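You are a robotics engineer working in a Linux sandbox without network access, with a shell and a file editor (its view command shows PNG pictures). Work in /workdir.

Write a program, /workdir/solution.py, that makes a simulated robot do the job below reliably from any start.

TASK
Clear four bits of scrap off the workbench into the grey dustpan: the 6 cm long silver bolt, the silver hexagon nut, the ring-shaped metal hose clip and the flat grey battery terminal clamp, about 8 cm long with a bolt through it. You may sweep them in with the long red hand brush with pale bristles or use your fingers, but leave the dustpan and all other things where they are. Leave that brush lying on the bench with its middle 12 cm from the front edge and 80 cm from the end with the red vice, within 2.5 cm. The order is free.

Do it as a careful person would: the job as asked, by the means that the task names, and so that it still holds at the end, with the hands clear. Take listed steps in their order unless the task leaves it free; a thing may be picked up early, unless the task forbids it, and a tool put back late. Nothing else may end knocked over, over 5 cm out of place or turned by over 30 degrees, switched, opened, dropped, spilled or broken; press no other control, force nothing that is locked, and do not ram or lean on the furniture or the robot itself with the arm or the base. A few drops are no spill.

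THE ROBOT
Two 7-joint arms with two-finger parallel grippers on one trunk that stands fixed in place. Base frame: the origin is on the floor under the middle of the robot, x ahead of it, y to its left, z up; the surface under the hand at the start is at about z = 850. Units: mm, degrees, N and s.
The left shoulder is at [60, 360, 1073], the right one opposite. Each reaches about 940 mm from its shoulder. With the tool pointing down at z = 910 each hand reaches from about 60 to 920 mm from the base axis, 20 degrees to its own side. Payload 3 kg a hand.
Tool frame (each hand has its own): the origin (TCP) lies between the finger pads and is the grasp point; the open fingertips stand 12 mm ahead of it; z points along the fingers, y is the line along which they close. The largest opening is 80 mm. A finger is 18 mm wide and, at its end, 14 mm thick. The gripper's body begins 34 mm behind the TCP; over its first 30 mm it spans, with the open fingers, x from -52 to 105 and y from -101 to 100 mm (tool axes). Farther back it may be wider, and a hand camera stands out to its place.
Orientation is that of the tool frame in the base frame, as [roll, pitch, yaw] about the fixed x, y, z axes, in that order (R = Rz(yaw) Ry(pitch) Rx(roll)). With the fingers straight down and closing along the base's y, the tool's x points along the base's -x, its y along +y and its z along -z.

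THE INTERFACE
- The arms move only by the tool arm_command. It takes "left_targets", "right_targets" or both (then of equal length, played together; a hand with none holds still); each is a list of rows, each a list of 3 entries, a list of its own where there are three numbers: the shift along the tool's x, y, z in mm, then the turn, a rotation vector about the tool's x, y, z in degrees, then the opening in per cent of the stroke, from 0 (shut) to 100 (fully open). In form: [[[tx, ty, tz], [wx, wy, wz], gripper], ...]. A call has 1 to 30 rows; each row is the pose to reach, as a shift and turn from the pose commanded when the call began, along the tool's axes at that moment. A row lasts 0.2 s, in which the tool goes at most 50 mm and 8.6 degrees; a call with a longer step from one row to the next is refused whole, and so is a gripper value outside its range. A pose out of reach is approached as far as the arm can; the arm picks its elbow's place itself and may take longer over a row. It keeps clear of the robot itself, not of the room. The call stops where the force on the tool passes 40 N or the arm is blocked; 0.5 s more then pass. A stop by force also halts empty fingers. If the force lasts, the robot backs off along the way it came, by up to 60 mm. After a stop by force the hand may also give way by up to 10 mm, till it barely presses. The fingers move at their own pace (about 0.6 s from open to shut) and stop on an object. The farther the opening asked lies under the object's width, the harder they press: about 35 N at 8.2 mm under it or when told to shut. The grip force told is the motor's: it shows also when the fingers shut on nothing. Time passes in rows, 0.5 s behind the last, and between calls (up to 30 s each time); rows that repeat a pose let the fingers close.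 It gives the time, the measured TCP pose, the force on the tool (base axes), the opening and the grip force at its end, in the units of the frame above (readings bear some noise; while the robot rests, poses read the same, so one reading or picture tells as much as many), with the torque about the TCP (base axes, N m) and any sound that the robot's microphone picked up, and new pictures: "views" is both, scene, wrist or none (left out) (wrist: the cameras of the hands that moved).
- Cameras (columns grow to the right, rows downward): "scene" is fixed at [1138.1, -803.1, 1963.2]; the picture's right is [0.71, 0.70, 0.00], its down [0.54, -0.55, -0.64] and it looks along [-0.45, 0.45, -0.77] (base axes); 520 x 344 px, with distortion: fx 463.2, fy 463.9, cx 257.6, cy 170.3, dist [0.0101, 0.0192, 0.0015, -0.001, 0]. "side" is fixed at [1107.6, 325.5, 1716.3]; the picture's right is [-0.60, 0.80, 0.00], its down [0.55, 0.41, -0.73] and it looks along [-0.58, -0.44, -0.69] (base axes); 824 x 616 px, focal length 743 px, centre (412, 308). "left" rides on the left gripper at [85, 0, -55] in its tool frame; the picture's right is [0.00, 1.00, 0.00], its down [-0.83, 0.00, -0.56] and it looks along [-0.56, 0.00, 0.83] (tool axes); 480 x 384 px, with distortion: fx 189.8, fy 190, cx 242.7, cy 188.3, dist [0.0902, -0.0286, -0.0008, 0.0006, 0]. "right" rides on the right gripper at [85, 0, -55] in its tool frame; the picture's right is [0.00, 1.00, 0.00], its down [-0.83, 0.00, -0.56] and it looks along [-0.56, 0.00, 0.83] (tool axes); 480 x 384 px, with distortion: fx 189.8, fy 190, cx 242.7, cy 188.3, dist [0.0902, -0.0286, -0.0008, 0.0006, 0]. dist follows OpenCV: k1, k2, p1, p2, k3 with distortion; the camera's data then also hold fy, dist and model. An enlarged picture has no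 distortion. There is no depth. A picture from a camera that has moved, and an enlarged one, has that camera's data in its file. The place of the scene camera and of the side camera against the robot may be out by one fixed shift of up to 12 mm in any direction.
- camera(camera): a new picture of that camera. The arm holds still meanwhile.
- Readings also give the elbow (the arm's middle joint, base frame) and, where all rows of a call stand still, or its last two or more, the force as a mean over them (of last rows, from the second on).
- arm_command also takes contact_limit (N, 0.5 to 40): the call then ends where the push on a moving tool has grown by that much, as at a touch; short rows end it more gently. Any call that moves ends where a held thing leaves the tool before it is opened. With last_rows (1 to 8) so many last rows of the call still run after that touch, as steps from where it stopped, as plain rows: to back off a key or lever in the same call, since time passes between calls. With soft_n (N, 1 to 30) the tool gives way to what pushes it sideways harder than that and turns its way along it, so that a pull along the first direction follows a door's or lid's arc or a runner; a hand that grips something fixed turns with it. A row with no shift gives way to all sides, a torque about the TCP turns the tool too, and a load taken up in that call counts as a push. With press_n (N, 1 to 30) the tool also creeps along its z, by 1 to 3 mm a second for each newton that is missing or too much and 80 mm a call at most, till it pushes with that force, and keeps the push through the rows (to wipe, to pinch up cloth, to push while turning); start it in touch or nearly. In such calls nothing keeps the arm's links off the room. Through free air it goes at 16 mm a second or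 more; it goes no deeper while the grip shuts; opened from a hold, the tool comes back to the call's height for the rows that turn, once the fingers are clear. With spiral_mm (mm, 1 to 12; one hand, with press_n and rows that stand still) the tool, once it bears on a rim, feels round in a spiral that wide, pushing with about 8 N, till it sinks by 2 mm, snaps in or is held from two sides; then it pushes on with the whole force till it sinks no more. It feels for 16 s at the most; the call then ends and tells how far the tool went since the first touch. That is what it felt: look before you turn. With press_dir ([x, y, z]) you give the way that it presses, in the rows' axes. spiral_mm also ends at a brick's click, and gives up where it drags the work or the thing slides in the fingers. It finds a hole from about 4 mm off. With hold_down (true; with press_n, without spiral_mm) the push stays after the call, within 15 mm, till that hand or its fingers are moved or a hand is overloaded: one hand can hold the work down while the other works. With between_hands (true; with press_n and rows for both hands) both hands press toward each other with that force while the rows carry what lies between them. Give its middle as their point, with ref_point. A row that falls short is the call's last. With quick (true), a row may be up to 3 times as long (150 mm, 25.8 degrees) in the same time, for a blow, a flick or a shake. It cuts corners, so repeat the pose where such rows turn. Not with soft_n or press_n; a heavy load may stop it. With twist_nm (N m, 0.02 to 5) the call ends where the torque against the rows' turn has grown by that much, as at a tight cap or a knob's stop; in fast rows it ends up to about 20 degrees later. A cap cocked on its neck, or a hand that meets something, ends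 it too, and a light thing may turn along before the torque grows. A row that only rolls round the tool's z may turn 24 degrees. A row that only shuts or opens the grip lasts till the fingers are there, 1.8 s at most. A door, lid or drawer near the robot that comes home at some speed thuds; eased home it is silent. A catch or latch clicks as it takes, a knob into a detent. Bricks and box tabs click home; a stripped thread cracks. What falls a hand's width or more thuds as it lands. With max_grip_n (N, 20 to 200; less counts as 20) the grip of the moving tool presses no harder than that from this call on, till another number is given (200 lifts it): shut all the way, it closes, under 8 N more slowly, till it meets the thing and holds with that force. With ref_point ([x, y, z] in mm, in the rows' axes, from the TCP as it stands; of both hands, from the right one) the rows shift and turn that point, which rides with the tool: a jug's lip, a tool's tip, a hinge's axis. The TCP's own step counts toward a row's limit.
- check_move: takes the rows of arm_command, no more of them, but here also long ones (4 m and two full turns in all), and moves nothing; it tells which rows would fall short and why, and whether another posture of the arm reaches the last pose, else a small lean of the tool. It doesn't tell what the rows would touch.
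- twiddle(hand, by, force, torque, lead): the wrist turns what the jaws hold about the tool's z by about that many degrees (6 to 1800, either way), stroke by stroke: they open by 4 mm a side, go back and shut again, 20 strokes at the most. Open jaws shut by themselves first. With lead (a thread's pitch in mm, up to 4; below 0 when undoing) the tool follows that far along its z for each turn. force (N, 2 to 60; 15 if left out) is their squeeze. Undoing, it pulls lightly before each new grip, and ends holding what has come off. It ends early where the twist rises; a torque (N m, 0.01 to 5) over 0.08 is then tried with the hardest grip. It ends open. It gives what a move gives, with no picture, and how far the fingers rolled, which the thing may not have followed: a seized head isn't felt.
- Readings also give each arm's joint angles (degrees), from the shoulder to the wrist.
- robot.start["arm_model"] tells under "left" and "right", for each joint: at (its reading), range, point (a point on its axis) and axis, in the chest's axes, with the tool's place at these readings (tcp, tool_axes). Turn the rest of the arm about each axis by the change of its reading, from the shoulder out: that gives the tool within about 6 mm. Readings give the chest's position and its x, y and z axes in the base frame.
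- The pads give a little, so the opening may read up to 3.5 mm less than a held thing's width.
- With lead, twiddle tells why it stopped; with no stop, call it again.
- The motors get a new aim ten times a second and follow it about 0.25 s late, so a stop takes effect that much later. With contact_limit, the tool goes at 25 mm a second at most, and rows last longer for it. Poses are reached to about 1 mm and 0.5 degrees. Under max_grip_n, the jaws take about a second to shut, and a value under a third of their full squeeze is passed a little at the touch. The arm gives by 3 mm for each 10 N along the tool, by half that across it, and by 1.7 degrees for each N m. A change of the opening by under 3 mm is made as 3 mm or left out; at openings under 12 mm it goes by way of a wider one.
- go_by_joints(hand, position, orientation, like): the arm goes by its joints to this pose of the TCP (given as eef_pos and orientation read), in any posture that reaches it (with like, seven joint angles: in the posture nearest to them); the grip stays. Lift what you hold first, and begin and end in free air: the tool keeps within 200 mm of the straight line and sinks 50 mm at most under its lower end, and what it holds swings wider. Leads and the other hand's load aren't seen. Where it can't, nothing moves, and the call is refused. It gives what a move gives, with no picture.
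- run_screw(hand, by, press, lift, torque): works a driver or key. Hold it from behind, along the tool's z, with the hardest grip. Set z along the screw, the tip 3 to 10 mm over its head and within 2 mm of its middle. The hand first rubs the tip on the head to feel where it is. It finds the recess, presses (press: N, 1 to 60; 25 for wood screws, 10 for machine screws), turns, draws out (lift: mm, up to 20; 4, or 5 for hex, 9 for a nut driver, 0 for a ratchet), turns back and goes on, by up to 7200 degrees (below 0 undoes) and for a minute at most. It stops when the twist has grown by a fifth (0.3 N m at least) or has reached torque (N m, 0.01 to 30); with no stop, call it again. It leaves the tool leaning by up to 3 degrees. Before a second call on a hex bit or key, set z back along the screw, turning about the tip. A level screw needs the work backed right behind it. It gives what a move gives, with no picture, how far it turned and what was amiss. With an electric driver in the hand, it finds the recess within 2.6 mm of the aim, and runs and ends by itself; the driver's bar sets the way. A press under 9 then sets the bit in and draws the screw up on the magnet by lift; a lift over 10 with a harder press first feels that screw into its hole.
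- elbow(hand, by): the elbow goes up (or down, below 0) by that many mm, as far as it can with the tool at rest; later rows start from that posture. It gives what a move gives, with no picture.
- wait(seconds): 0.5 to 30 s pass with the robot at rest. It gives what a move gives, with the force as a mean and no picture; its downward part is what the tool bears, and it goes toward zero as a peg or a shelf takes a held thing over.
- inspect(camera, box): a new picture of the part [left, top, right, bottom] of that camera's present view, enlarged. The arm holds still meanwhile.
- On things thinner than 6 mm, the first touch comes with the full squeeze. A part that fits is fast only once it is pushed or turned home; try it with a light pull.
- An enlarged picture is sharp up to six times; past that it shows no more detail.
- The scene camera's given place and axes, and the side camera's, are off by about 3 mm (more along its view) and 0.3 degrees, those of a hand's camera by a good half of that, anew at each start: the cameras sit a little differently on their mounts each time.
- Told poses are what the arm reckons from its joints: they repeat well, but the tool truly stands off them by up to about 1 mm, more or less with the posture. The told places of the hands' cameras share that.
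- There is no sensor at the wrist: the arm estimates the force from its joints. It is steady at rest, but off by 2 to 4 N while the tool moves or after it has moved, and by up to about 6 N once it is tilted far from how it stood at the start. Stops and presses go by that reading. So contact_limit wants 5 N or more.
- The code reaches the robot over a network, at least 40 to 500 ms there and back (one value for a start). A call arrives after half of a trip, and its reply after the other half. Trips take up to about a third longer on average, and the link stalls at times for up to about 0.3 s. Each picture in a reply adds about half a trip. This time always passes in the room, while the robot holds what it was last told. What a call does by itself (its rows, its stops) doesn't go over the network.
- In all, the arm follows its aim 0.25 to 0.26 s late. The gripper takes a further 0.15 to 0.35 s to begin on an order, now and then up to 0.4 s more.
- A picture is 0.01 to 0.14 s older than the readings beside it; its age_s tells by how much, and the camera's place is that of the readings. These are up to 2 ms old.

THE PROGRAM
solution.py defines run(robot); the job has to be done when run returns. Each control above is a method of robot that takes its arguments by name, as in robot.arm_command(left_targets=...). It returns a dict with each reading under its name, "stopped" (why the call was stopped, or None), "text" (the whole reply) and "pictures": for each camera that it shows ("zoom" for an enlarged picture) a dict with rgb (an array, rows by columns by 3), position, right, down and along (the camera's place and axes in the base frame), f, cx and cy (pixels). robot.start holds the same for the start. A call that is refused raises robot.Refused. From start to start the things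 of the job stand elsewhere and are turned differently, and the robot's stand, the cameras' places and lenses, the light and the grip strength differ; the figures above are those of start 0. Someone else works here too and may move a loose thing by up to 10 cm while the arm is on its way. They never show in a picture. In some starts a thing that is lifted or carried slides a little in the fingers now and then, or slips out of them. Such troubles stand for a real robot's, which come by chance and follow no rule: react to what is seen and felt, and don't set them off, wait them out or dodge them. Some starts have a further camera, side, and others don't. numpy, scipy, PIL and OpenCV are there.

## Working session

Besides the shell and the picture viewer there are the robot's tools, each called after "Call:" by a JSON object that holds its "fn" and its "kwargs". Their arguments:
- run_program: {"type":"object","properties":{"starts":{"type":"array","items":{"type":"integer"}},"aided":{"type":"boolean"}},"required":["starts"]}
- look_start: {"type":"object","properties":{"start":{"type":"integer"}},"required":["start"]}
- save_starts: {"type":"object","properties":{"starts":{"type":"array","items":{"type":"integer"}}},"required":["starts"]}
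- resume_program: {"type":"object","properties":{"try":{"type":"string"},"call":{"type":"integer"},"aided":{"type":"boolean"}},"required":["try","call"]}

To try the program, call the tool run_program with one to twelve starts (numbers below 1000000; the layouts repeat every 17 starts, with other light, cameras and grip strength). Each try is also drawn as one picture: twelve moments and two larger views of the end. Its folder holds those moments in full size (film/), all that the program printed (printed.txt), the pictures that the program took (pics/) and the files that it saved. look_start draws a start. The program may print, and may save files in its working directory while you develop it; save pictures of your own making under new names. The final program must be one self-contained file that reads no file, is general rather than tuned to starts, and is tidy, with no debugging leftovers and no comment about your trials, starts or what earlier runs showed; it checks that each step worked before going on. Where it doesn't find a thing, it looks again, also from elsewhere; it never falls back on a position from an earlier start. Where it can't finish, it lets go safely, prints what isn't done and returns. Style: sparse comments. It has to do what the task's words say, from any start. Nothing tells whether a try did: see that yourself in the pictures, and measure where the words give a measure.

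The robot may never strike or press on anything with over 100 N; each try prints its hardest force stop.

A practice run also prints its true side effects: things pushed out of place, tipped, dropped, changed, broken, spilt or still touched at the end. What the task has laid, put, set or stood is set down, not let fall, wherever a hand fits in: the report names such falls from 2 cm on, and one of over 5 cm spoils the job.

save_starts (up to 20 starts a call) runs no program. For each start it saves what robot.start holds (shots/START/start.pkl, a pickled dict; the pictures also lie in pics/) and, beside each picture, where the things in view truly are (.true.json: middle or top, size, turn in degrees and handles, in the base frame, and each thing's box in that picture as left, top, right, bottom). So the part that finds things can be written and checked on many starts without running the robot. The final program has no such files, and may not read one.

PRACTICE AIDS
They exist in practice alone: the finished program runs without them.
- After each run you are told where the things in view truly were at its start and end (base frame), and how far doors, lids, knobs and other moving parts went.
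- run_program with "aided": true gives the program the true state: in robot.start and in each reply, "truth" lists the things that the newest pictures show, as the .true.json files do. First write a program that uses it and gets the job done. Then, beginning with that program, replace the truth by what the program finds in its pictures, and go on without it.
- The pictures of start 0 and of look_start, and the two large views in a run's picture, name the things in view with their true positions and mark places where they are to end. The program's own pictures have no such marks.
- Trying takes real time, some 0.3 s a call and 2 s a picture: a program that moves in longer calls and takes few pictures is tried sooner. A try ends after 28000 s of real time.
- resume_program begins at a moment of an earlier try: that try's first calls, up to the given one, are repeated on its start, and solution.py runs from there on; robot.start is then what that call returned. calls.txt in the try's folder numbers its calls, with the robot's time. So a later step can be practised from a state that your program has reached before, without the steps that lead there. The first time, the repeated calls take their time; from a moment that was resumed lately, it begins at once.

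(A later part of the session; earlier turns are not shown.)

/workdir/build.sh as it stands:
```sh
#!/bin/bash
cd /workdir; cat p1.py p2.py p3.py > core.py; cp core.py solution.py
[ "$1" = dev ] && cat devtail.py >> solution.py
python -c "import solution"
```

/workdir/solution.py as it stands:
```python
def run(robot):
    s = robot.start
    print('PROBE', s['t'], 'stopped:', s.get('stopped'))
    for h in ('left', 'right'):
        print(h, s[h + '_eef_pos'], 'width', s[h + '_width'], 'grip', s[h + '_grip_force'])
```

Call:
{"fn": "resume_program", "kwargs": {"try": "019_start1011", "call": 81}}

```text
start 1011: the program ran to its end; ended at 261 s after 0 calls; force stops 0; side effects: none; picture: runs/021_start1011/film.png
truly, at the start (base frame, mm): bolt middle [535.0, 69.0, 859.0], turned -134.0 degrees; dustpan top [563.0, -212.0, 855.0], turned 90.0 degrees; nut middle [551.0, 147.0, 854.0], turned 173.0 degrees; hose clip middle [570.0, -27.0, 856.0], turned 65.0 degrees; battery terminal clamp middle [782.0, -258.0, 859.0], turned -98.0 degrees; hand brush middle [638.0, 351.0, 889.0], turned -90.0 degrees; workbench top top [930.0, -20.0, 850.0], turned -90.0 degrees; dustpan middle [563.0, -250.0, 882.0], turned 90.0 degrees; cover bolt middle [720.0, 186.0, 884.0], turned -90.0 degrees; cover bolt middle [753.0, 66.0, 884.0], turned -90.0 degrees; plastic tag middle [730.0, 115.0, 851.0], turned -90.0 degrees; small washer middle [724.0, 310.0, 853.0], turned -90.0 degrees; cover bolt middle [809.0, 275.0, 884.0], turned -90.0 degrees; plastic tag middle [731.0, -119.0, 851.0], turned -90.0 degrees; black card end middle [765.0, 318.0, 853.0], turned to 0.0 degrees (shut 0.0, open 150.0); terminal clamp bolt middle [781.0, -238.0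, 861.0], turned to -0.0 degrees (shut 0.0, open 720.0)
truly, at the end (base frame, mm): bolt middle [640.0, -188.0, 863.0], turned -91.0 degrees; dustpan top [563.0, -212.0, 855.0], turned 90.0 degrees; nut middle [551.0, 147.0, 854.0], turned 173.0 degrees; hose clip middle [540.0, 53.0, 856.0], turned 115.0 degrees; battery terminal clamp middle [499.0, -203.0, 860.0], turned -96.0 degrees; hand brush middle [638.0, 351.0, 889.0], turned -90.0 degrees; terminal clamp bolt middle [497.0, -182.0, 862.0], turned to 0.0 degrees (shut 0.0, open 720.0); dustpan middle [563.0, -250.0, 882.0], turned 90.0 degrees; cover bolt middle [752.0, 66.0, 884.0], turned -90.0 degrees; plastic tag middle [731.0, -119.0, 851.0], turned -90.0 degrees; plastic tag middle [730.0, 115.0, 851.0], turned -90.0 degrees; cover bolt middle [720.0, 186.0, 884.0], turned -90.0 degrees; pressure plate middle [836.0, -61.0, 894.0], turned -90.0 degrees; red box flap middle [777.0, -240.0, 851.0], turned -90.0 degrees; cardboard sheet middle [875.0, 63.0, 855.0], turned -90.0 degrees; round cream release button middle [824.0, -236.0, 900.0], slid to -0.0 (shut 0.0, open 4.0)
truly, parts that move: black card end turns from 0 (shut) to 150 (open) degrees: 0 at the start, 0 to 0 on the way, 0 at the end; terminal clamp bolt turns from 0 (shut) to 720 (open) degrees: -0 at the start, -0 to -0 on the way, 0 at the end; spare purple pack release button slides from 0 (shut) to 3 (open) mm: -0 at the start, -0 to -0 on the way, -0 at the end; parts scale tare button slides from 0 (shut) to 2 (open) mm: -0 at the start, -0 to -0 on the way, -0 at the end; vice jaw slides from 0 (shut) to 80 (open) mm: 0 at the start, 0 to 0 on the way, 0 at the end; vice screw bar turns from 0 (shut) to 200 (open) degrees: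 0 at the start, 0 to 0 on the way, 0 at the end; round cream release button slides from 0 (shut) to 4 (open) mm: -0 at the start, -0 to -0 on the way, -0 at the end; purple battery pack release button slides from 0 (shut) to 3 (open) mm: -0 at the start, -0 to -0 on the way, -0 at the end
PROBE 260.4 stopped: None
left [431.5, 480.5, 1180.6] width 80.0 grip 0.2
right [566.5, -25.1, 964.9] width 66.4 grip 0.0
```

Call:
{"fn": "resume_program", "kwargs": {"try": "019_start1007", "call": 163}}

```text
start 1007: the program ran to its end; ended at 450 s after 0 calls; force stops 0; side effects: bolt is still touched; picture: runs/022_start1007/film.png
truly, at the start (base frame, mm): bolt middle [446.0, 122.0, 859.0], turned -10.0 degrees; dustpan top [560.0, -250.0, 855.0], turned -90.0 degrees; nut middle [584.0, 47.0, 854.0], turned 158.0 degrees; hose clip middle [532.0, 120.0, 856.0], turned 13.0 degrees; battery terminal clamp middle [782.0, -258.0, 859.0], turned -98.0 degrees; hand brush middle [472.0, 347.0, 889.0], turned -90.0 degrees; workbench top top [930.0, -20.0, 850.0], turned -90.0 degrees; cover bolt middle [720.0, 186.0, 884.0], turned -90.0 degrees; dustpan middle [560.0, -212.0, 882.0], turned -90.0 degrees; small washer middle [724.0, 310.0, 853.0], turned -90.0 degrees; round cream release button middle [824.0, -236.0, 900.0], slid to -0.0 (shut 0.0, open 4.0); cover bolt middle [809.0, 275.0, 884.0], turned -90.0 degrees; cover bolt middle [753.0, 66.0, 884.0], turned -90.0 degrees; plastic tag middle [730.0, 115.0, 851.0], turned -90.0 degrees; plastic tag middle [731.0, -119.0, 851.0], turned -90.0 degrees; terminal clamp bolt middle [781.0, -238.0, 861.0], turned to -0.0 degrees (shut 0.0, open 720.0)
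truly, at the end (base frame, mm): bolt middle [656.0, -236.0, 860.0], turned 108.0 degrees; dustpan top [560.0, -250.0, 855.0], turned -90.0 degrees; nut middle [547.0, -293.0, 858.0], turned 120.0 degrees; hose clip middle [609.0, -277.0, 860.0], turned -25.0 degrees; battery terminal clamp middle [499.0, -259.0, 860.0], turned -79.0 degrees; hand brush middle [530.0, 168.0, 889.0], turned -90.0 degrees; workbench top top [930.0, -20.0, 850.0], turned -90.0 degrees; dustpan middle [560.0, -212.0, 882.0], turned -90.0 degrees; red box flap middle [777.0, -240.0, 851.0], turned -90.0 degrees; plastic tag middle [731.0, -119.0, 851.0], turned -90.0 degrees; terminal clamp bolt middle [491.0, -240.0, 862.0], turned to -0.0 degrees (shut 0.0, open 720.0); round cream release button middle [824.0, -236.0, 900.0], slid to -0.0 (shut 0.0, open 4.0); dusty battery pack middle [875.0, -226.0, 884.0], turned -85.0 degrees; pressure plate middle [836.0, -61.0, 894.0], turned -90.0 degrees; black wire offcut middle [905.0, -278.0, 880.0]; spare purple pack release button middle [753.0, -502.0, 892.0], slid to -0.0 (shut 0.0, open 3.0)
truly, parts that move: round cream release button slides from 0 (shut) to 4 (open) mm: -0 at the start, -0 to -0 on the way, -0 at the end; terminal clamp bolt turns from 0 (shut) to 720 (open) degrees: -0 at the start, -0 to -0 on the way, -0 at the end; black card end turns from 0 (shut) to 150 (open) degrees: 0 at the start, 0 to 0 on the way, 0 at the end; purple battery pack release button slides from 0 (shut) to 3 (open) mm: -0 at the start, -0 to -0 on the way, -0 at the end; parts scale tare button slides from 0 (shut) to 2 (open) mm: -0 at the start, -0 to -0 on the way, -0 at the end; vice jaw slides from 0 (shut) to 80 (open) mm: 0 at the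 start, 0 to 0 on the way, 0 at the end; vice screw bar turns from 0 (shut) to 200 (open) degrees: 0 at the start, 0 to 0 on the way, 0 at the end; spare purple pack release button slides from 0 (shut) to 3 (open) mm: -0 at the start, -0 to -0 on the way, -0 at the end
PROBE 450.3 stopped: None
left [428.7, 479.7, 1180.9] width 79.9 grip 0.0
right [653.1, -229.9, 878.2] width 0.0 grip 32.3
```

```bash
cd /workdir && sed -n '140,190p' runs/019_start1007/calls.txt | tr '\n' ';'; echo; ls runs/019_start1007/pics/*.png | sed 's/.*\///' | tr '\n' ' '
```

```text
140 387.1 s camera;141 390.7 s arm_command;142 390.8 s inspect;143 393.8 s arm_command;144 393.9 s inspect;145 399.0 s arm_command;146 401.1 s arm_command;147 401.2 s camera;148 407.9 s arm_command;149 411.2 s arm_command;150 413.4 s arm_command;151 415.3 s arm_command;152 417.9 s arm_command;153 418.9 s arm_command;154 420.5 s arm_command;155 421.7 s arm_command;156 425.7 s arm_command;157 425.8 s camera;158 434.0 s arm_command;159 437.4 s arm_command;160 437.4 s inspect;161 443.7 s arm_command;162 448.3 s arm_command;163 450.3 s arm_command;164 452.3 s arm_command;165 453.7 s arm_command;166 455.8 s arm_command;167 455.9 s camera;168 459.5 s arm_command;169 459.6 s inspect;170 462.2 s arm_command;171 462.3 s camera;172 468.2 s arm_command;173 471.0 s arm_command;174 471.2 s camera;175 477.0 s arm_command;176 479.8 s arm_command;177 479.9 s inspect;178 481.7 s arm_command;179 481.8 s inspect;180 483.6 s arm_command;181 483.8 s inspect;182 485.8 s arm_command;183 485.9 s inspect;184 488.7 s arm_command;185 488.8 s inspect;186 491.6 s arm_command;187 491.8 s inspect;188 495.9 s arm_command;
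000_left.png 000_right.png 000_scene.png 000_side.png 004_left.png 008_right.png 012_left.png 016_zoom.png 019_zoom.png 021_zoom.png 024_zoom.png 026_zoom.png 030_zoom.png 033_zoom.png 035_zoom.png 038_zoom.png 042_zoom.png 044_zoom.png 047_zoom.png 049_zoom.png 052_zoom.png 055_zoom.png 057_zoom.png 059_zoom.png 062_zoom.png 076_right.png 078_zoom.png 082_zoom.png 094_right.png 096_zoom.png 100_zoom.png 111_right.png 114_zoom.png 118_zoom.png 131_right.png 133_zoom.png 137_zoom.png 139_zoom.png 149_right.png 151_zoom.png 155_zoom.png 157_zoom.png 159_zoom.png 174_right.png 176_zoom.png 178_zoom.png 181_left.png 192_left.png 196_zoom.png 203_right.png 206_zoom.png 208_right.png 211_left.png 214_zoom.png 216_zoom.png 218_zoom.png 221_zoom.png 223_zoom.png 225_zoom.png 
```

```bash
cd /workdir && ./build.sh dev && cmp core.py old/final_v1.py && echo core-same
```

```text
core-same
```

Call:
{"fn": "run_program", "kwargs": {"starts": [2006,2007,2008,2009,2010,2011,2012,2013,2014,2015,2016,2017], "aided": true}}

```text
start 2006: the program ran to its end; ended at 524 s after 180 calls; force stops 0; side effects: none; picture: runs/023_start2006/film.png
truly, at the start (base frame, mm): bolt middle [562.0, -74.0, 859.0], turned 37.0 degrees; dustpan top [628.0, -447.0, 855.0], turned 89.0 degrees; nut middle [625.0, -57.0, 854.0], turned 137.0 degrees; hose clip middle [681.0, -177.0, 856.0], turned -139.0 degrees; battery terminal clamp middle [832.0, -358.0, 859.0], turned -98.0 degrees; hand brush middle [514.0, 218.0, 889.0], turned -90.0 degrees; workbench top top [980.0, -120.0, 850.0], turned -90.0 degrees; cover bolt middle [770.0, 86.0, 884.0], turned -90.0 degrees; dustpan middle [627.0, -485.0, 882.0], turned 89.0 degrees; plastic tag middle [780.0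, 15.0, 851.0], turned -90.0 degrees; cover bolt middle [803.0, -34.0, 884.0], turned -90.0 degrees; small washer middle [774.0, 210.0, 853.0], turned -90.0 degrees; cover bolt middle [859.0, 175.0, 884.0], turned -90.0 degrees; black card end middle [815.0, 218.0, 853.0], turned to 0.0 degrees (shut 0.0, open 150.0); plastic tag middle [781.0, -219.0, 851.0], turned -90.0 degrees; flywheel middle [891.0, 54.0, 875.0], turned -90.0 degrees
truly, at the end (base frame, mm): bolt middle [694.0, -425.0, 863.0], turned 88.0 degrees; dustpan top [628.0, -447.0, 855.0], turned 89.0 degrees; nut middle [661.0, -410.0, 858.0], turned 134.0 degrees; hose clip middle [627.0, -420.0, 860.0], turned -161.0 degrees; battery terminal clamp middle [561.0, -441.0, 860.0], turned 67.0 degrees; hand brush middle [580.0, 65.0, 889.0], turned -90.0 degrees; workbench top top [980.0, -120.0, 850.0], turned -90.0 degrees; terminal clamp bolt middle [557.0, -461.0, 862.0], turned to -0.0 degrees (shut 0.0, open 720.0); vice jaw middle [470.0, 760.0, 920.0], slid to 0.0 (shut 0.0, open 80.0); dustpan middle [627.0, -485.0, 882.0], turned 89.0 degrees; vice screw bar middle [395.0, 760.0, 896.0], turned to 0.0 degrees (shut 0.0, open 200.0)
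truly, parts that move: black card end turns from 0 (shut) to 150 (open) degrees: 0 at the start, 0 to 0 on the way, 0 at the end; purple battery pack release button slides from 0 (shut) to 3 (open) mm: -0 at the start, -0 to -0 on the way, -0 at the end; vice jaw slides from 0 (shut) to 80 (open) mm: 0 at the start, 0 to 0 on the way, 0 at the end; vice screw bar turns from 0 (shut) to 200 (open) degrees: 0 at the start, 0 to 0 on the way, 0 at the end; parts scale tare button slides from 0 (shut) to 2 (open) mm: -0 at the start, -0 to -0 on the way, -0 at the end; round cream release button slides from 0 (shut) to 4 (open) mm: -0 at the start, -0 to -0 on the way, -0 at the end; terminal clamp bolt turns from 0 (shut) to 720 (open) degrees: -0 at the start, -0 to -0 on the way, -0 at the end; spare purple pack release button slides from 0 (shut) to 3 (open) mm: -0 at the start, -0 to -0 on the way, -0 at the end
Done: the scrap is in the dustpan and the brush is at its place.

start 2007: the program ran to its end; ended at 478 s after 167 calls; force stops 0; side effects: none; picture: runs/023_start2007/film.png
truly, at the start (base frame, mm): bolt middle [457.0, 79.0, 859.0], turned -8.0 degrees; dustpan top [541.0, -421.0, 855.0], turned 98.0 degrees; nut middle [477.0, -68.0, 854.0], turned -171.0 degrees; hose clip middle [656.0, 135.0, 856.0], turned -149.0 degrees; battery terminal clamp middle [782.0, -358.0, 859.0], turned -98.0 degrees; hand brush middle [527.0, 242.0, 889.0], turned -90.0 degrees; cover bolt middle [720.0, 86.0, 884.0], turned -90.0 degrees; dustpan middle [546.0, -458.0, 882.0], turned 98.0 degrees; small washer middle [724.0, 210.0, 853.0], turned -90.0 degrees; cover bolt middle [809.0, 175.0, 884.0], turned -90.0 degrees; black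 card end middle [765.0, 218.0, 853.0], turned to 0.0 degrees (shut 0.0, open 150.0); plastic tag middle [731.0, -219.0, 851.0], turned -90.0 degrees; purple battery pack release button middle [823.0, 266.0, 895.0], slid to -0.0 (shut 0.0, open 3.0); plastic tag middle [730.0, 15.0, 851.0], turned -90.0 degrees; cover bolt middle [753.0, -34.0, 884.0], turned -90.0 degrees
truly, at the end (base frame, mm): bolt middle [615.0, -384.0, 863.0], turned -84.0 degrees; dustpan top [541.0, -421.0, 855.0], turned 98.0 degrees; nut middle [582.0, -374.0, 858.0], turned -172.0 degrees; hose clip middle [559.0, -423.0, 860.0], turned 159.0 degrees; battery terminal clamp middle [476.0, -418.0, 860.0], turned 81.0 degrees; hand brush middle [529.0, 69.0, 889.0], turned -90.0 degrees; terminal clamp bolt middle [476.0, -438.0, 862.0], turned to -0.0 degrees (shut 0.0, open 720.0); dustpan middle [546.0, -458.0, 882.0], turned 98.0 degrees; vice jaw middle [420.0, 760.0, 920.0], slid to 0.0 (shut 0.0, open 80.0); spare purple pack release button middle [753.0, -602.0, 892.0], slid to -0.0 (shut 0.0, open 3.0); parts scale tare button middle [739.0, 470.0, 869.0], slid to -0.0 (shut 0.0, open 2.0)
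truly, parts that move: black card end turns from 0 (shut) to 150 (open) degrees: 0 at the start, 0 to 0 on the way, 0 at the end; purple battery pack release button slides from 0 (shut) to 3 (open) mm: -0 at the start, -0 to -0 on the way, -0 at the end; spare purple pack release button slides from 0 (shut) to 3 (open) mm: -0 at the start, -0 to -0 on the way, -0 at the end; vice jaw slides from 0 (shut) to 80 (open) mm: 0 at the start, 0 to 0 on the way, 0 at the end; parts scale tare button slides from 0 (shut) to 2 (open) mm: -0 at the start, -0 to -0 on the way, -0 at the end; vice screw bar turns from 0 (shut) to 200 (open) degrees: 0 at the start, 0 to 0 on the way, 0 at the end; round cream release button slides from 0 (shut) to 4 (open) mm: -0 at the start, -0 to -0 on the way, -0 at the end; terminal clamp bolt turns from 0 (shut) to 720 (open) degrees: -0 at the start, -0 to -0 on the way, -0 at the end
Done: the scrap is in the dustpan and the brush is at its place.

start 2008: the program ran to its end; ended at 517 s after 154 calls; force stops 0; side effects: none; picture: runs/023_start2008/film.png
truly, at the start (base frame, mm): bolt middle [557.0, -57.0, 859.0], turned -166.0 degrees; dustpan top [540.0, -250.0, 855.0], turned 90.0 degrees; nut middle [619.0, -58.0, 854.0], turned 46.0 degrees; hose clip middle [510.0, 103.0, 856.0], turned 82.0 degrees; battery terminal clamp middle [782.0, -308.0, 859.0], turned -98.0 degrees; hand brush middle [593.0, 300.0, 889.0], turned -90.0 degrees; workbench top top [930.0, -70.0, 850.0], turned -90.0 degrees; dustpan middle [540.0, -288.0, 882.0], turned 90.0 degrees; round cream release button middle [824.0, -286.0, 900.0], slid to -0.0 (shut 0.0, open 4.0); terminal clamp bolt middle [781.0, -288.0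, 861.0], turned to -0.0 degrees (shut 0.0, open 720.0); red box flap middle [777.0, -290.0, 851.0], turned -90.0 degrees; cover bolt middle [720.0, 136.0, 884.0], turned -90.0 degrees; plastic tag middle [731.0, -169.0, 851.0], turned -90.0 degrees; small washer middle [724.0, 260.0, 853.0], turned -90.0 degrees; black card end middle [765.0, 268.0, 853.0], turned to 0.0 degrees (shut 0.0, open 150.0); dusty battery pack middle [875.0, -276.0, 884.0], turned -85.0 degrees
truly, at the end (base frame, mm): bolt middle [621.0, -224.0, 863.0], turned -90.0 degrees; dustpan top [542.0, -248.0, 855.0], turned 90.0 degrees; nut middle [527.0, -257.0, 858.0], turned -45.0 degrees; hose clip middle [559.0, -225.0, 860.0], turned 45.0 degrees; battery terminal clamp middle [475.0, -242.0, 860.0], turned 69.0 degrees; hand brush middle [532.0, 119.0, 889.0], turned -90.0 degrees; workbench top top [930.0, -70.0, 850.0], turned -90.0 degrees; vice jaw middle [420.0, 810.0, 920.0], slid to 0.0 (shut 0.0, open 80.0); spare purple pack release button middle [753.0, -552.0, 892.0], slid to -0.0 (shut 0.0, open 3.0); terminal clamp bolt middle [472.0, -262.0, 862.0], turned to -0.0 degrees (shut 0.0, open 720.0); parts scale tare button middle [739.0, 520.0, 869.0], slid to -0.0 (shut 0.0, open 2.0); vice screw bar middle [345.0, 810.0, 896.0], turned to 0.0 degrees (shut 0.0, open 200.0)
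truly, parts that move: round cream release button slides from 0 (shut) to 4 (open) mm: -0 at the start, -0 to -0 on the way, -0 at the end; terminal clamp bolt turns from 0 (shut) to 720 (open) degrees: -0 at the start, -0 to -0 on the way, -0 at the end; black card end turns from 0 (shut) to 150 (open) degrees: 0 at the start, 0 to 0 on the way, 0 at the end; purple battery pack release button slides from 0 (shut) to 3 (open) mm: -0 at the start, -0 to -0 on the way, -0 at the end; parts scale tare button slides from 0 (shut) to 2 (open) mm: -0 at the start, -0 to -0 on the way, -0 at the end; vice jaw slides from 0 (shut) to 80 (open) mm: 0 at the start, 0 to 0 on the way, 0 at the end; vice screw bar turns from 0 (shut) to 200 (open) degrees: 0 at the start, 0 to 0 on the way, 0 at the end; spare purple pack release button slides from 0 (shut) to 3 (open) mm: -0 at the start, -0 to -0 on the way, -0 at the end
Done: the scrap is in the dustpan and the brush is at its place.

start 2009: the program ran to its end; ended at 432 s after 144 calls; force stops 0; side effects: none; picture: runs/023_start2009/film.png
truly, at the start (base frame, mm): bolt middle [621.0, -10.0, 859.0], turned -81.0 degrees; dustpan top [510.0, -300.0, 855.0], turned -90.0 degrees; nut middle [372.0, -27.0, 854.0], turned 64.0 degrees; hose clip middle [423.0, 148.0, 856.0], turned 33.0 degrees; battery terminal clamp middle [732.0, -308.0, 859.0], turned -98.0 degrees; hand brush middle [505.0, 312.0, 889.0], turned -90.0 degrees; cover bolt middle [670.0, 136.0, 884.0], turned -90.0 degrees; cover bolt middle [759.0, 225.0, 884.0], turned -90.0 degrees; dustpan middle [510.0, -262.0, 882.0], turned -90.0 degrees; purple battery pack release button middle [773.0, 316.0, 895.0], slid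 to -0.0 (shut 0.0, open 3.0); small washer middle [674.0, 260.0, 853.0], turned -90.0 degrees; black card end middle [715.0, 268.0, 853.0], turned to 0.0 degrees (shut 0.0, open 150.0); cover bolt middle [703.0, 16.0, 884.0], turned -90.0 degrees; flywheel middle [791.0, 104.0, 875.0], turned -90.0 degrees; flattened wiper sleeve middle [781.0, 266.0, 853.0], turned -90.0 degrees; plastic tag middle [680.0, 65.0, 851.0], turned -90.0 degrees
truly, at the end (base frame, mm): bolt middle [590.0, -331.0, 863.0], turned -91.0 degrees; dustpan top [510.0, -300.0, 855.0], turned -90.0 degrees; nut middle [557.0, -348.0, 858.0], turned 60.0 degrees; hose clip middle [512.0, -298.0, 860.0], turned 76.0 degrees; battery terminal clamp middle [444.0, -312.0, 860.0], turned -76.0 degrees; hand brush middle [478.0, 119.0, 889.0], turned -90.0 degrees; spare purple pack release button middle [703.0, -552.0, 892.0], slid to -0.0 (shut 0.0, open 3.0); parts scale tare button middle [689.0, 520.0, 869.0], slid to -0.0 (shut 0.0, open 2.0); terminal clamp bolt middle [435.0, -294.0, 862.0], turned to -0.0 degrees (shut 0.0, open 720.0); dustpan middle [510.0, -262.0, 882.0], turned -90.0 degrees; sponge middle [710.0, -660.0, 866.0]; spare purple pack middle [750.0, -545.0, 875.0], turned -82.0 degrees
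truly, parts that move: purple battery pack release button slides from 0 (shut) to 3 (open) mm: -0 at the start, -0 to -0 on the way, -0 at the end; black card end turns from 0 (shut) to 150 (open) degrees: 0 at the start, 0 to 0 on the way, 0 at the end; parts scale tare button slides from 0 (shut) to 2 (open) mm: -0 at the start, -0 to -0 on the way, -0 at the end; spare purple pack release button slides from 0 (shut) to 3 (open) mm: -0 at the start, -0 to -0 on the way, -0 at the end; vice jaw slides from 0 (shut) to 80 (open) mm: 0 at the start, 0 to 0 on the way, 0 at the end; round cream release button slides from 0 (shut) to 4 (open) mm: -0 at the start, -0 to -0 on the way, -0 at the end; terminal clamp bolt turns from 0 (shut) to 720 (open) degrees: -0 at the start, -0 to -0 on the way, -0 at the end
Done: the scrap is in the dustpan and the brush is at its place.

start 2010: the program ran to its end; ended at 483 s after 163 calls; force stops 0; side effects: none; picture: runs/023_start2010/film.png
truly, at the start (base frame, mm): bolt middle [446.0, 122.0, 859.0], turned -10.0 degrees; dustpan top [560.0, -250.0, 855.0], turned -90.0 degrees; nut middle [584.0, 47.0, 854.0], turned 158.0 degrees; hose clip middle [532.0, 120.0, 856.0], turned 13.0 degrees; battery terminal clamp middle [782.0, -258.0, 859.0], turned -98.0 degrees; hand brush middle [472.0, 347.0, 889.0], turned -90.0 degrees; workbench top top [930.0, -20.0, 850.0], turned -90.0 degrees; dustpan middle [560.0, -212.0, 882.0], turned -90.0 degrees; round cream release button middle [824.0, -236.0, 900.0], slid to -0.0 (shut 0.0, open 4.0); plastic tag middle [731.0, -119.0, 851.0], turned -90.0 degrees; terminal clamp bolt middle [781.0, -238.0, 861.0], turned to -0.0 degrees (shut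 0.0, open 720.0); red box flap middle [777.0, -240.0, 851.0], turned -90.0 degrees; cover bolt middle [720.0, 186.0, 884.0], turned -90.0 degrees; pressure plate middle [836.0, -61.0, 894.0], turned -90.0 degrees; dusty battery pack middle [875.0, -227.0, 884.0], turned -85.0 degrees; cover bolt middle [753.0, 66.0, 884.0], turned -90.0 degrees
truly, at the end (base frame, mm): bolt middle [640.0, -279.0, 863.0], turned 89.0 degrees; dustpan top [560.0, -250.0, 855.0], turned -90.0 degrees; nut middle [610.0, -223.0, 857.0], turned -166.0 degrees; hose clip middle [578.0, -283.0, 860.0], turned 2.0 degrees; battery terminal clamp middle [497.0, -262.0, 860.0], turned -77.0 degrees; hand brush middle [529.0, 171.0, 889.0], turned -90.0 degrees; workbench top top [930.0, -20.0, 850.0], turned -90.0 degrees; spare purple pack release button middle [753.0, -502.0, 892.0], slid to -0.0 (shut 0.0, open 3.0); parts scale tare button middle [739.0, 570.0, 869.0], slid to -0.0 (shut 0.0, open 2.0)
truly, parts that move: round cream release button slides from 0 (shut) to 4 (open) mm: -0 at the start, -0 to -0 on the way, -0 at the end; terminal clamp bolt turns from 0 (shut) to 720 (open) degrees: -0 at the start, -0 to -0 on the way, -0 at the end; black card end turns from 0 (shut) to 150 (open) degrees: 0 at the start, 0 to 0 on the way, 0 at the end; purple battery pack release button slides from 0 (shut) to 3 (open) mm: -0 at the start, -0 to -0 on the way, -0 at the end; parts scale tare button slides from 0 (shut) to 2 (open) mm: -0 at the start, -0 to -0 on the way, -0 at the end; vice jaw slides from 0 (shut) to 80 (open) mm: 0 at the start, 0 to 0 on the way, 0 at the end; vice screw bar turns from 0 (shut) to 200 (open) degrees: 0 at the start, 0 to 0 on the way, 0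 at the end; spare purple pack release button slides from 0 (shut) to 3 (open) mm: -0 at the start, -0 to -0 on the way, -0 at the end
Done: the scrap is in the dustpan and the brush is at its place.

start 2011: the program ran to its end; ended at 435 s after 163 calls; force stops 0; side effects: none; picture: runs/023_start2011/film.png
truly, at the start (base frame, mm): bolt middle [512.0, 28.0, 859.0], turned 82.0 degrees; dustpan top [560.0, -350.0, 855.0], turned -90.0 degrees; nut middle [606.0, -66.0, 854.0], turned 148.0 degrees; hose clip middle [655.0, 31.0, 856.0], turned -44.0 degrees; battery terminal clamp middle [782.0, -358.0, 859.0], turned -98.0 degrees; hand brush middle [483.0, 224.0, 889.0], turned -90.0 degrees; workbench top top [930.0, -120.0, 850.0], turned -90.0 degrees; cover bolt middle [720.0, 86.0, 884.0], turned -90.0 degrees; dustpan middle [560.0, -312.0, 882.0], turned -90.0 degrees; cover bolt middle [809.0, 175.0, 884.0], turned -90.0 degrees; small washer middle [724.0, 210.0, 853.0], turned -90.0 degrees; black card end middle [765.0, 218.0, 853.0], turned to 0.0 degrees (shut 0.0, open 150.0); purple battery pack release button middle [823.0, 266.0, 895.0], slid to -0.0 (shut 0.0, open 3.0); cover bolt middle [753.0, -34.0, 884.0], turned -90.0 degrees; plastic tag middle [730.0, 15.0, 851.0], turned -90.0 degrees; flattened wiper sleeve middle [830.0, 216.0, 853.0], turned -90.0 degrees
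truly, at the end (base frame, mm): bolt middle [642.0, -375.0, 863.0], turned 88.0 degrees; dustpan top [560.0, -350.0, 855.0], turned -90.0 degrees; nut middle [608.0, -391.0, 858.0], turned 119.0 degrees; hose clip middle [559.0, -378.0, 860.0], turned -30.0 degrees; battery terminal clamp middle [498.0, -359.0, 860.0], turned -79.0 degrees; hand brush middle [528.0, 68.0, 889.0], turned -90.0 degrees; workbench top top [930.0, -120.0, 850.0], turned -90.0 degrees; vice jaw middle [420.0, 760.0, 920.0], slid to 0.0 (shut 0.0, open 80.0); terminal clamp bolt middle [491.0, -340.0, 862.0], turned to -0.0 degrees (shut 0.0, open 720.0); dustpan middle [560.0, -312.0, 882.0], turned -90.0 degrees; spare purple pack release button middle [753.0, -602.0, 892.0], slid to -0.0 (shut 0.0, open 3.0); parts scale tare button middle [739.0, 470.0, 869.0], slid to -0.0 (shut 0.0, open 2.0)
truly, parts that move: black card end turns from 0 (shut) to 150 (open) degrees: 0 at the start, 0 to 0 on the way, 0 at the end; purple battery pack release button slides from 0 (shut) to 3 (open) mm: -0 at the start, -0 to -0 on the way, -0 at the end; vice jaw slides from 0 (shut) to 80 (open) mm: 0 at the start, 0 to 0 on the way, 0 at the end; parts scale tare button slides from 0 (shut) to 2 (open) mm: -0 at the start, -0 to -0 on the way, -0 at the end; spare purple pack release button slides from 0 (shut) to 3 (open) mm: -0 at the start, -0 to -0 on the way, -0 at the end; vice screw bar turns from 0 (shut) to 200 (open) degrees: 0 at the start, 0 to 0 on the way, 0 at the end; round cream release button slides from 0 (shut) to 4 (open) mm: -0 at the start, -0 to -0 on the way, -0 at the end; terminal clamp bolt turns from 0 (shut) to 720 (open) degrees: -0 at the start, -0 to -0 on the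 way, -0 at the end
Done: the scrap is in the dustpan and the brush is at its place.

start 2012: the program ran to its end; ended at 394 s after 137 calls; force stops 0; side effects: none; picture: runs/023_start2012/film.png
truly, at the start (base frame, mm): bolt middle [491.0, 2.0, 859.0], turned -160.0 degrees; dustpan top [510.0, -250.0, 855.0], turned -90.0 degrees; nut middle [431.0, -12.0, 854.0], turned 32.0 degrees; hose clip middle [462.0, 105.0, 856.0], turned -40.0 degrees; battery terminal clamp middle [732.0, -258.0, 859.0], turned -98.0 degrees; hand brush middle [581.0, 337.0, 889.0], turned -90.0 degrees; workbench top top [880.0, -20.0, 850.0], turned -90.0 degrees; dustpan middle [510.0, -212.0, 882.0], turned -90.0 degrees; round cream release button middle [774.0, -236.0, 900.0], slid to -0.0 (shut 0.0, open 4.0); cover bolt middle [670.0, 186.0, 884.0], turned -90.0 degrees; terminal clamp bolt middle [731.0, -238.0, 861.0], turned to -0.0 degrees (shut 0.0, open 720.0); red box flap middle [727.0, -240.0, 851.0], turned -90.0 degrees; small washer middle [674.0, 310.0, 853.0], turned -90.0 degrees; plastic tag middle [681.0, -119.0, 851.0], turned -90.0 degrees; spare purple pack release button middle [703.0, -502.0, 892.0], slid to -0.0 (shut 0.0, open 3.0); black card end middle [715.0, 318.0, 853.0], turned to 0.0 degrees (shut 0.0, open 150.0)
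truly, at the end (base frame, mm): bolt middle [527.0, -230.0, 862.0], turned 119.0 degrees; dustpan top [510.0, -250.0, 855.0], turned -90.0 degrees; nut middle [507.0, -262.0, 858.0], turned 0.0 degrees; hose clip middle [570.0, -282.0, 860.0], turned -45.0 degrees; battery terminal clamp middle [445.0, -263.0, 860.0], turned -77.0 degrees; hand brush middle [480.0, 168.0, 889.0], turned -90.0 degrees; workbench top top [880.0, -20.0, 850.0], turned -90.0 degrees; spare purple pack release button middle [703.0, -502.0, 892.0], slid to -0.0 (shut 0.0, open 3.0); parts scale tare button middle [689.0, 570.0, 869.0], slid to -0.0 (shut 0.0, open 2.0); sponge middle [710.0, -610.0, 866.0]; small washer middle [674.0, 310.0, 853.0], turned -90.0 degrees; spare purple pack middle [750.0, -495.0, 875.0], turned -82.0 degrees; terminal clamp bolt middle [436.0, -244.0, 862.0], turned to 0.0 degrees (shut 0.0, open 720.0)
truly, parts that move: round cream release button slides from 0 (shut) to 4 (open) mm: -0 at the start, -0 to -0 on the way, -0 at the end; terminal clamp bolt turns from 0 (shut) to 720 (open) degrees: -0 at the start, -0 to -0 on the way, 0 at the end; spare purple pack release button slides from 0 (shut) to 3 (open) mm: -0 at the start, -0 to -0 on the way, -0 at the end; black card end turns from 0 (shut) to 150 (open) degrees: 0 at the start, 0 to 0 on the way, 0 at the end; purple battery pack release button slides from 0 (shut) to 3 (open) mm: -0 at the start, -0 to -0 on the way, -0 at the end; parts scale tare button slides from 0 (shut) to 2 (open) mm: -0 at the start, -0 to -0 on the way, -0 at the end; vice jaw slides from 0 (shut) to 80 (open) mm: 0 at the start, 0 to 0 on the way, 0 at the end; black card end turns from 0 (shut) to 150 (open) degrees: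 0 at the start, 0 to 0 on the way, 0 at the end
Done: the scrap is in the dustpan and the brush is at its place.

start 2013: the program ran to its end; ended at 560 s after 191 calls; force stops 0; side effects: none; picture: runs/023_start2013/film.png
truly, at the start (base frame, mm): bolt middle [548.0, -38.0, 859.0], turned 117.0 degrees; dustpan top [521.0, -344.0, 855.0], turned 100.0 degrees; nut middle [500.0, 11.0, 854.0], turned -90.0 degrees; hose clip middle [640.0, 158.0, 856.0], turned 85.0 degrees; battery terminal clamp middle [782.0, -308.0, 859.0], turned -98.0 degrees; hand brush middle [483.0, 304.0, 889.0], turned -90.0 degrees; workbench top top [930.0, -70.0, 850.0], turned -90.0 degrees; cover bolt middle [720.0, 136.0, 884.0], turned -90.0 degrees; small washer middle [724.0, 260.0, 853.0], turned -90.0 degrees; cover bolt middle [809.0, 225.0, 884.0], turned -90.0 degrees; black card end middle [765.0, 268.0, 853.0], turned to 0.0 degrees (shut 0.0, open 150.0); plastic tag middle [730.0, 65.0, 851.0], turned -90.0 degrees; cover bolt middle [753.0, 16.0, 884.0], turned -90.0 degrees; purple battery pack release button middle [823.0, 316.0, 895.0], slid to -0.0 (shut 0.0, open 3.0); dustpan middle [527.0, -381.0, 882.0], turned 100.0 degrees; flywheel middle [841.0, 104.0, 875.0], turned -90.0 degrees
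truly, at the end (base frame, mm): bolt middle [579.0, -309.0, 863.0], turned 114.0 degrees; dustpan top [521.0, -344.0, 855.0], turned 100.0 degrees; nut middle [587.0, -362.0, 857.0], turned -95.0 degrees; hose clip middle [520.0, -321.0, 860.0], turned 54.0 degrees; battery terminal clamp middle [455.0, -346.0, 860.0], turned 78.0 degrees; hand brush middle [528.0, 117.0, 889.0], turned -90.0 degrees; workbench top top [930.0, -70.0, 850.0], turned -90.0 degrees; terminal clamp bolt middle [454.0, -366.0, 862.0], turned to 0.0 degrees (shut 0.0, open 720.0); dustpan middle [527.0, -381.0, 882.0], turned 100.0 degrees; vice jaw middle [420.0, 810.0, 920.0], slid to 0.0 (shut 0.0, open 80.0); spare purple pack release button middle [753.0, -552.0, 892.0], slid to -0.0 (shut 0.0, open 3.0); parts scale tare button middle [739.0, 520.0, 869.0], slid to -0.0 (shut 0.0, open 2.0); vice screw bar middle [345.0, 810.0, 896.0], turned to 0.0 degrees (shut 0.0, open 200.0)
truly, parts that move: black card end turns from 0 (shut) to 150 (open) degrees: 0 at the start, 0 to 0 on the way, 0 at the end; purple battery pack release button slides from 0 (shut) to 3 (open) mm: -0 at the start, -0 to -0 on the way, -0 at the end; vice jaw slides from 0 (shut) to 80 (open) mm: 0 at the start, 0 to 0 on the way, 0 at the end; parts scale tare button slides from 0 (shut) to 2 (open) mm: -0 at the start, -0 to -0 on the way, -0 at the end; vice screw bar turns from 0 (shut) to 200 (open) degrees: 0 at the start, 0 to 0 on the way, 0 at the end; spare purple pack release button slides from 0 (shut) to 3 (open) mm: -0 at the start, -0 to -0 on the way, -0 at the end; round cream release button slides from 0 (shut) to 4 (open) mm: -0 at the start, -0 to -0 on the way, -0 at the end; terminal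 clamp bolt turns from 0 (shut) to 720 (open) degrees: -0 at the start, -0 to -0 on the way, 0 at the end
Done: the scrap is in the dustpan and the brush is at its place.

start 2014: the program ran to its end; ended at 405 s after 139 calls; force stops 0; side effects: none; picture: runs/023_start2014/film.png
truly, at the start (base frame, mm): bolt middle [535.0, 69.0, 859.0], turned -134.0 degrees; dustpan top [563.0, -212.0, 855.0], turned 90.0 degrees; nut middle [551.0, 147.0, 854.0], turned 173.0 degrees; hose clip middle [570.0, -27.0, 856.0], turned 65.0 degrees; battery terminal clamp middle [782.0, -258.0, 859.0], turned -98.0 degrees; hand brush middle [638.0, 351.0, 889.0], turned -90.0 degrees; dustpan middle [563.0, -250.0, 882.0], turned 90.0 degrees; round cream release button middle [824.0, -236.0, 900.0], slid to -0.0 (shut 0.0, open 4.0); terminal clamp bolt middle [781.0, -238.0, 861.0], turned to -0.0 degrees (shut 0.0, open 720.0); red box flap middle [777.0, -240.0, 851.0], turned -90.0 degrees; cover bolt middle [720.0, 186.0, 884.0], turned -90.0 degrees; plastic tag middle [731.0, -119.0, 851.0], turned -90.0 degrees; spare purple pack release button middle [753.0, -502.0, 892.0], slid to -0.0 (shut 0.0, open 3.0); dusty battery pack middle [875.0, -227.0, 884.0], turned -85.0 degrees; small washer middle [724.0, 310.0, 853.0], turned -90.0 degrees; black wire offcut middle [905.0, -279.0, 880.0]
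truly, at the end (base frame, mm): bolt middle [641.0, -186.0, 863.0], turned -91.0 degrees; dustpan top [564.0, -211.0, 855.0], turned 90.0 degrees; nut middle [610.0, -239.0, 857.0], turned 105.0 degrees; hose clip middle [581.0, -190.0, 860.0], turned 45.0 degrees; battery terminal clamp middle [498.0, -202.0, 860.0], turned -97.0 degrees; hand brush middle [529.0, 174.0, 889.0], turned -90.0 degrees; spare purple pack release button middle [753.0, -502.0, 892.0], slid to -0.0 (shut 0.0, open 3.0); parts scale tare button middle [739.0, 570.0, 869.0], slid to -0.0 (shut 0.0, open 2.0)
truly, parts that move: round cream release button slides from 0 (shut) to 4 (open) mm: -0 at the start, -0 to -0 on the way, -0 at the end; terminal clamp bolt turns from 0 (shut) to 720 (open) degrees: -0 at the start, -0 to -0 on the way, 0 at the end; spare purple pack release button slides from 0 (shut) to 3 (open) mm: -0 at the start, -0 to -0 on the way, -0 at the end; black card end turns from 0 (shut) to 150 (open) degrees: 0 at the start, 0 to 0 on the way, 0 at the end; purple battery pack release button slides from 0 (shut) to 3 (open) mm: -0 at the start, -0 to -0 on the way, -0 at the end; parts scale tare button slides from 0 (shut) to 2 (open) mm: -0 at the start, -0 to -0 on the way, -0 at the end; vice jaw slides from 0 (shut) to 80 (open) mm: 0 at the start, 0 to 0 on the way, 0 at the end; vice screw bar turns from 0 (shut) to 200 (open) degrees: 0 at the start, 0 to 0 on the way, 0 at the end
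Done: the scrap is in the dustpan and the brush is at its place.

start 2015: the program ran to its end; ended at 544 s after 195 calls; force stops 0; side effects: none; picture: runs/023_start2015/film.png
truly, at the start (base frame, mm): bolt middle [615.0, 187.0, 859.0], turned -170.0 degrees; dustpan top [588.0, -336.0, 855.0], turned -79.0 degrees; nut middle [705.0, 200.0, 854.0], turned -120.0 degrees; hose clip middle [482.0, 92.0, 856.0], turned 149.0 degrees; battery terminal clamp middle [832.0, -258.0, 859.0], turned -98.0 degrees; hand brush middle [641.0, 383.0, 889.0], turned -90.0 degrees; workbench top top [980.0, -20.0, 850.0], turned -90.0 degrees; dustpan middle [581.0, -298.0, 882.0], turned -79.0 degrees; plastic tag middle [781.0, -119.0, 851.0], turned -90.0 degrees; cover bolt middle [770.0, 186.0, 884.0], turned -90.0 degrees
truly, at the end (base frame, mm): bolt middle [587.0, -329.0, 862.0], turned -96.0 degrees; dustpan top [588.0, -336.0, 855.0], turned -79.0 degrees; nut middle [674.0, -365.0, 858.0], turned -109.0 degrees; hose clip middle [535.0, -380.0, 860.0], turned 61.0 degrees; battery terminal clamp middle [650.0, -314.0, 860.0], turned -96.0 degrees; hand brush middle [581.0, 165.0, 889.0], turned -90.0 degrees; workbench top top [980.0, -20.0, 850.0], turned -90.0 degrees; dustpan middle [581.0, -298.0, 882.0], turned -79.0 degrees
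truly, parts that move: vice jaw slides from 0 (shut) to 80 (open) mm: 0 at the start, 0 to 0 on the way, 0 at the end; parts scale tare button slides from 0 (shut) to 2 (open) mm: -0 at the start, -0 to -0 on the way, -0 at the end; vice screw bar turns from 0 (shut) to 200 (open) degrees: 0 at the start, 0 to 0 on the way, 0 at the end; round cream release button slides from 0 (shut) to 4 (open) mm: -0 at the start, -0 to -0 on the way, -0 at the end; terminal clamp bolt turns from 0 (shut) to 720 (open) degrees: -0 at the start, -0 to -0 on the way, -0 at the end; spare purple pack release button slides from 0 (shut) to 3 (open) mm: -0 at the start, -0 to -0 on the way, -0 at the end; black card end turns from 0 (shut) to 150 (open) degrees: 0 at the start, 0 to 0 on the way, 0 at the end; purple battery pack release button slides from 0 (shut) to 3 (open) mm: -0 at the start, -0 to -0 on the way, -0 at the end
Done: the scrap is in the dustpan and the brush is at its place.

start 2016: the program ran to its end; ended at 446 s after 163 calls; force stops 0; side effects: none; picture: runs/023_start2016/film.png
truly, at the start (base frame, mm): bolt middle [465.0, -13.0, 859.0], turned -97.0 degrees; dustpan top [518.0, -411.0, 855.0], turned 96.0 degrees; nut middle [589.0, -58.0, 854.0], turned 141.0 degrees; hose clip middle [639.0, 65.0, 856.0], turned -31.0 degrees; battery terminal clamp middle [782.0, -358.0, 859.0], turned -98.0 degrees; hand brush middle [509.0, 246.0, 889.0], turned -90.0 degrees; workbench top top [930.0, -120.0, 850.0], turned -90.0 degrees; cover bolt middle [720.0, 86.0, 884.0], turned -90.0 degrees; small washer middle [724.0, 210.0, 853.0], turned -90.0 degrees; cover bolt middle [809.0, 175.0, 884.0], turned -90.0 degrees; black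 card end middle [765.0, 218.0, 853.0], turned to 0.0 degrees (shut 0.0, open 150.0); plastic tag middle [730.0, 15.0, 851.0], turned -90.0 degrees; dustpan middle [522.0, -449.0, 882.0], turned 96.0 degrees; cover bolt middle [753.0, -34.0, 884.0], turned -90.0 degrees; purple battery pack release button middle [823.0, 266.0, 895.0], slid to -0.0 (shut 0.0, open 3.0); flywheel middle [841.0, 54.0, 875.0], turned -90.0 degrees
truly, at the end (base frame, mm): bolt middle [595.0, -379.0, 863.0], turned -85.0 degrees; dustpan top [518.0, -411.0, 855.0], turned 96.0 degrees; nut middle [561.0, -367.0, 858.0], turned 125.0 degrees; hose clip middle [516.0, -391.0, 860.0], turned -9.0 degrees; battery terminal clamp middle [455.0, -427.0, 860.0], turned 77.0 degrees; hand brush middle [529.0, 69.0, 889.0], turned -90.0 degrees; workbench top top [930.0, -120.0, 850.0], turned -90.0 degrees; terminal clamp bolt middle [455.0, -447.0, 861.0], turned to -0.0 degrees (shut 0.0, open 720.0); dustpan middle [522.0, -449.0, 882.0], turned 96.0 degrees; vice jaw middle [420.0, 760.0, 920.0], slid to 0.0 (shut 0.0, open 80.0); vice screw bar middle [345.0, 760.0, 896.0], turned to 0.0 degrees (shut 0.0, open 200.0); spare purple pack release button middle [753.0, -602.0, 892.0], slid to -0.0 (shut 0.0, open 3.0); parts scale tare button middle [739.0, 470.0, 869.0], slid to -0.0 (shut 0.0, open 2.0)
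truly, parts that move: black card end turns from 0 (shut) to 150 (open) degrees: 0 at the start, 0 to 0 on the way, 0 at the end; purple battery pack release button slides from 0 (shut) to 3 (open) mm: -0 at the start, -0 to -0 on the way, -0 at the end; vice jaw slides from 0 (shut) to 80 (open) mm: 0 at the start, 0 to 0 on the way, 0 at the end; vice screw bar turns from 0 (shut) to 200 (open) degrees: 0 at the start, 0 to 0 on the way, 0 at the end; parts scale tare button slides from 0 (shut) to 2 (open) mm: -0 at the start, -0 to -0 on the way, -0 at the end; spare purple pack release button slides from 0 (shut) to 3 (open) mm: -0 at the start, -0 to -0 on the way, -0 at the end; round cream release button slides from 0 (shut) to 4 (open) mm: -0 at the start, -0 to -0 on the way, -0 at the end; terminal clamp bolt turns from 0 (shut) to 720 (open) degrees: -0 at the start, -0 to -0 on the way, -0 at the end
Done: the scrap is in the dustpan and the brush is at its place.

start 2017: the program ran to its end; ended at 387 s after 142 calls; force stops 0; side effects: none; picture: runs/023_start2017/film.png
truly, at the start (base frame, mm): bolt middle [453.0, -47.0, 859.0], turned -39.0 degrees; dustpan top [494.0, -373.0, 855.0], turned -88.0 degrees; nut middle [527.0, 76.0, 854.0], turned -102.0 degrees; hose clip middle [540.0, -20.0, 856.0], turned 84.0 degrees; battery terminal clamp middle [732.0, -308.0, 859.0], turned -98.0 degrees; hand brush middle [608.0, 271.0, 889.0], turned -90.0 degrees; dustpan middle [493.0, -335.0, 882.0], turned -88.0 degrees; cover bolt middle [670.0, 136.0, 884.0], turned -90.0 degrees; cover bolt middle [759.0, 225.0, 884.0], turned -90.0 degrees; round cream release button middle [774.0, -286.0, 900.0], slid to -0.0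 (shut 0.0, open 4.0); purple battery pack release button middle [773.0, 316.0, 895.0], slid to -0.0 (shut 0.0, open 3.0); cover bolt middle [703.0, 16.0, 884.0], turned -90.0 degrees; small washer middle [674.0, 260.0, 853.0], turned -90.0 degrees; terminal clamp bolt middle [731.0, -288.0, 861.0], turned to -0.0 degrees (shut 0.0, open 720.0); spare purple pack release button middle [703.0, -552.0, 892.0], slid to -0.0 (shut 0.0, open 3.0); flywheel middle [791.0, 104.0, 875.0], turned -90.0 degrees
truly, at the end (base frame, mm): bolt middle [574.0, -396.0, 863.0], turned 91.0 degrees; dustpan top [494.0, -373.0, 855.0], turned -88.0 degrees; nut middle [477.0, -364.0, 858.0], turned -74.0 degrees; hose clip middle [515.0, -400.0, 860.0], turned 46.0 degrees; battery terminal clamp middle [432.0, -384.0, 860.0], turned -77.0 degrees; hand brush middle [480.0, 117.0, 889.0], turned -90.0 degrees; terminal clamp bolt middle [423.0, -366.0, 862.0], turned to -0.0 degrees (shut 0.0, open 720.0); dustpan middle [493.0, -335.0, 882.0], turned -88.0 degrees; spare purple pack release button middle [703.0, -552.0, 892.0], slid to -0.0 (shut 0.0, open 3.0); parts scale tare button middle [689.0, 520.0, 869.0], slid to -0.0 (shut 0.0, open 2.0); vice jaw middle [370.0, 810.0, 920.0], slid to 0.0 (shut 0.0, open 80.0); sponge middle [710.0, -660.0, 866.0]; spare purple pack middle [750.0, -545.0, 875.0], turned -82.0 degrees
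truly, parts that move: round cream release button slides from 0 (shut) to 4 (open) mm: -0 at the start, -0 to -0 on the way, -0 at the end; purple battery pack release button slides from 0 (shut) to 3 (open) mm: -0 at the start, -0 to -0 on the way, -0 at the end; terminal clamp bolt turns from 0 (shut) to 720 (open) degrees: -0 at the start, -0 to -0 on the way, -0 at the end; spare purple pack release button slides from 0 (shut) to 3 (open) mm: -0 at the start, -0 to -0 on the way, -0 at the end; black card end turns from 0 (shut) to 150 (open) degrees: 0 at the start, 0 to 0 on the way, 0 at the end; parts scale tare button slides from 0 (shut) to 2 (open) mm: -0 at the start, -0 to -0 on the way, -0 at the end; vice jaw slides from 0 (shut) to 80 (open) mm: 0 at the start, 0 to 0 on the way, 0 at the end; vice screw bar turns from 0 (shut) to 200 (open) degrees: 0 at the start, 0 to 0 on the way, 0 at the end
Done: the scrap is in the dustpan and the brush is at its place.
```

```bash
cd /workdir && python3 rep.py 023; grep -h "TRUTH dustpan" runs/023_start*/log.txt | head
```

```text
2006 looks 59 clamp/r:9p15 bolt/r:5 slip bolt/r:5 clip/r:9 nut/r:16 brush/l:3 cpu 181
2007 looks 53 clamp/r:8p15 bolt/r:5 nut/r:5 clip/r:13 brush/l:3 cpu 162
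2008 looks 47 clamp/r:9p15 <20 clamp 0.95 MISS> bolt/r:4 clip/l:7 nut/r:8p-15 FAIL nut/r:9 brush/l:4 cpu 171
2009 looks 45 clamp/r:7p15 bolt/r:9 nut/r:4 clip/r:12 brush/l:3 cpu 214
2010 looks 49 clamp/r:9p15 bolt/r:9 clip/r:8 FAIL clip/r:9 nut/r:9p-15 brush/l:3 cpu 170
2011 looks 53 clamp/r:7p15 bolt/r:6 nut/r:6 clip/r:11 brush/l:3 cpu 158
2012 looks 41 clamp/r:8p15 clip/r:6 nut/r:8 bolt/r:18p15 brush/l:4 cpu 151
2013 looks 56 clamp/r:9p15 bolt/r:5 clip/r:8 slip clip/r:8 nut/l:19 nut/r:19 slip slip nut/r:19 brush/l:3 cpu 184
2014 looks 42 clamp/r:12 bolt/r:5 clip/r:8 nut/l:8p-15 brush/l:4 cpu 149
2015 looks 59 clamp/r:8p15 clip/r:6 FAIL clip/r:6 bolt/r:13p-15 nut/l:21 nut/r:7 brush/l:4 cpu 165
2016 looks 53 clamp/r:9p15 bolt/r:4 nut/r:6 clip/r:11 brush/l:3 cpu 156
2017 looks 44 clamp/r:7p15 bolt/r:4 clip/r:8 nut/r:10 brush/l:5 cpu 133
```

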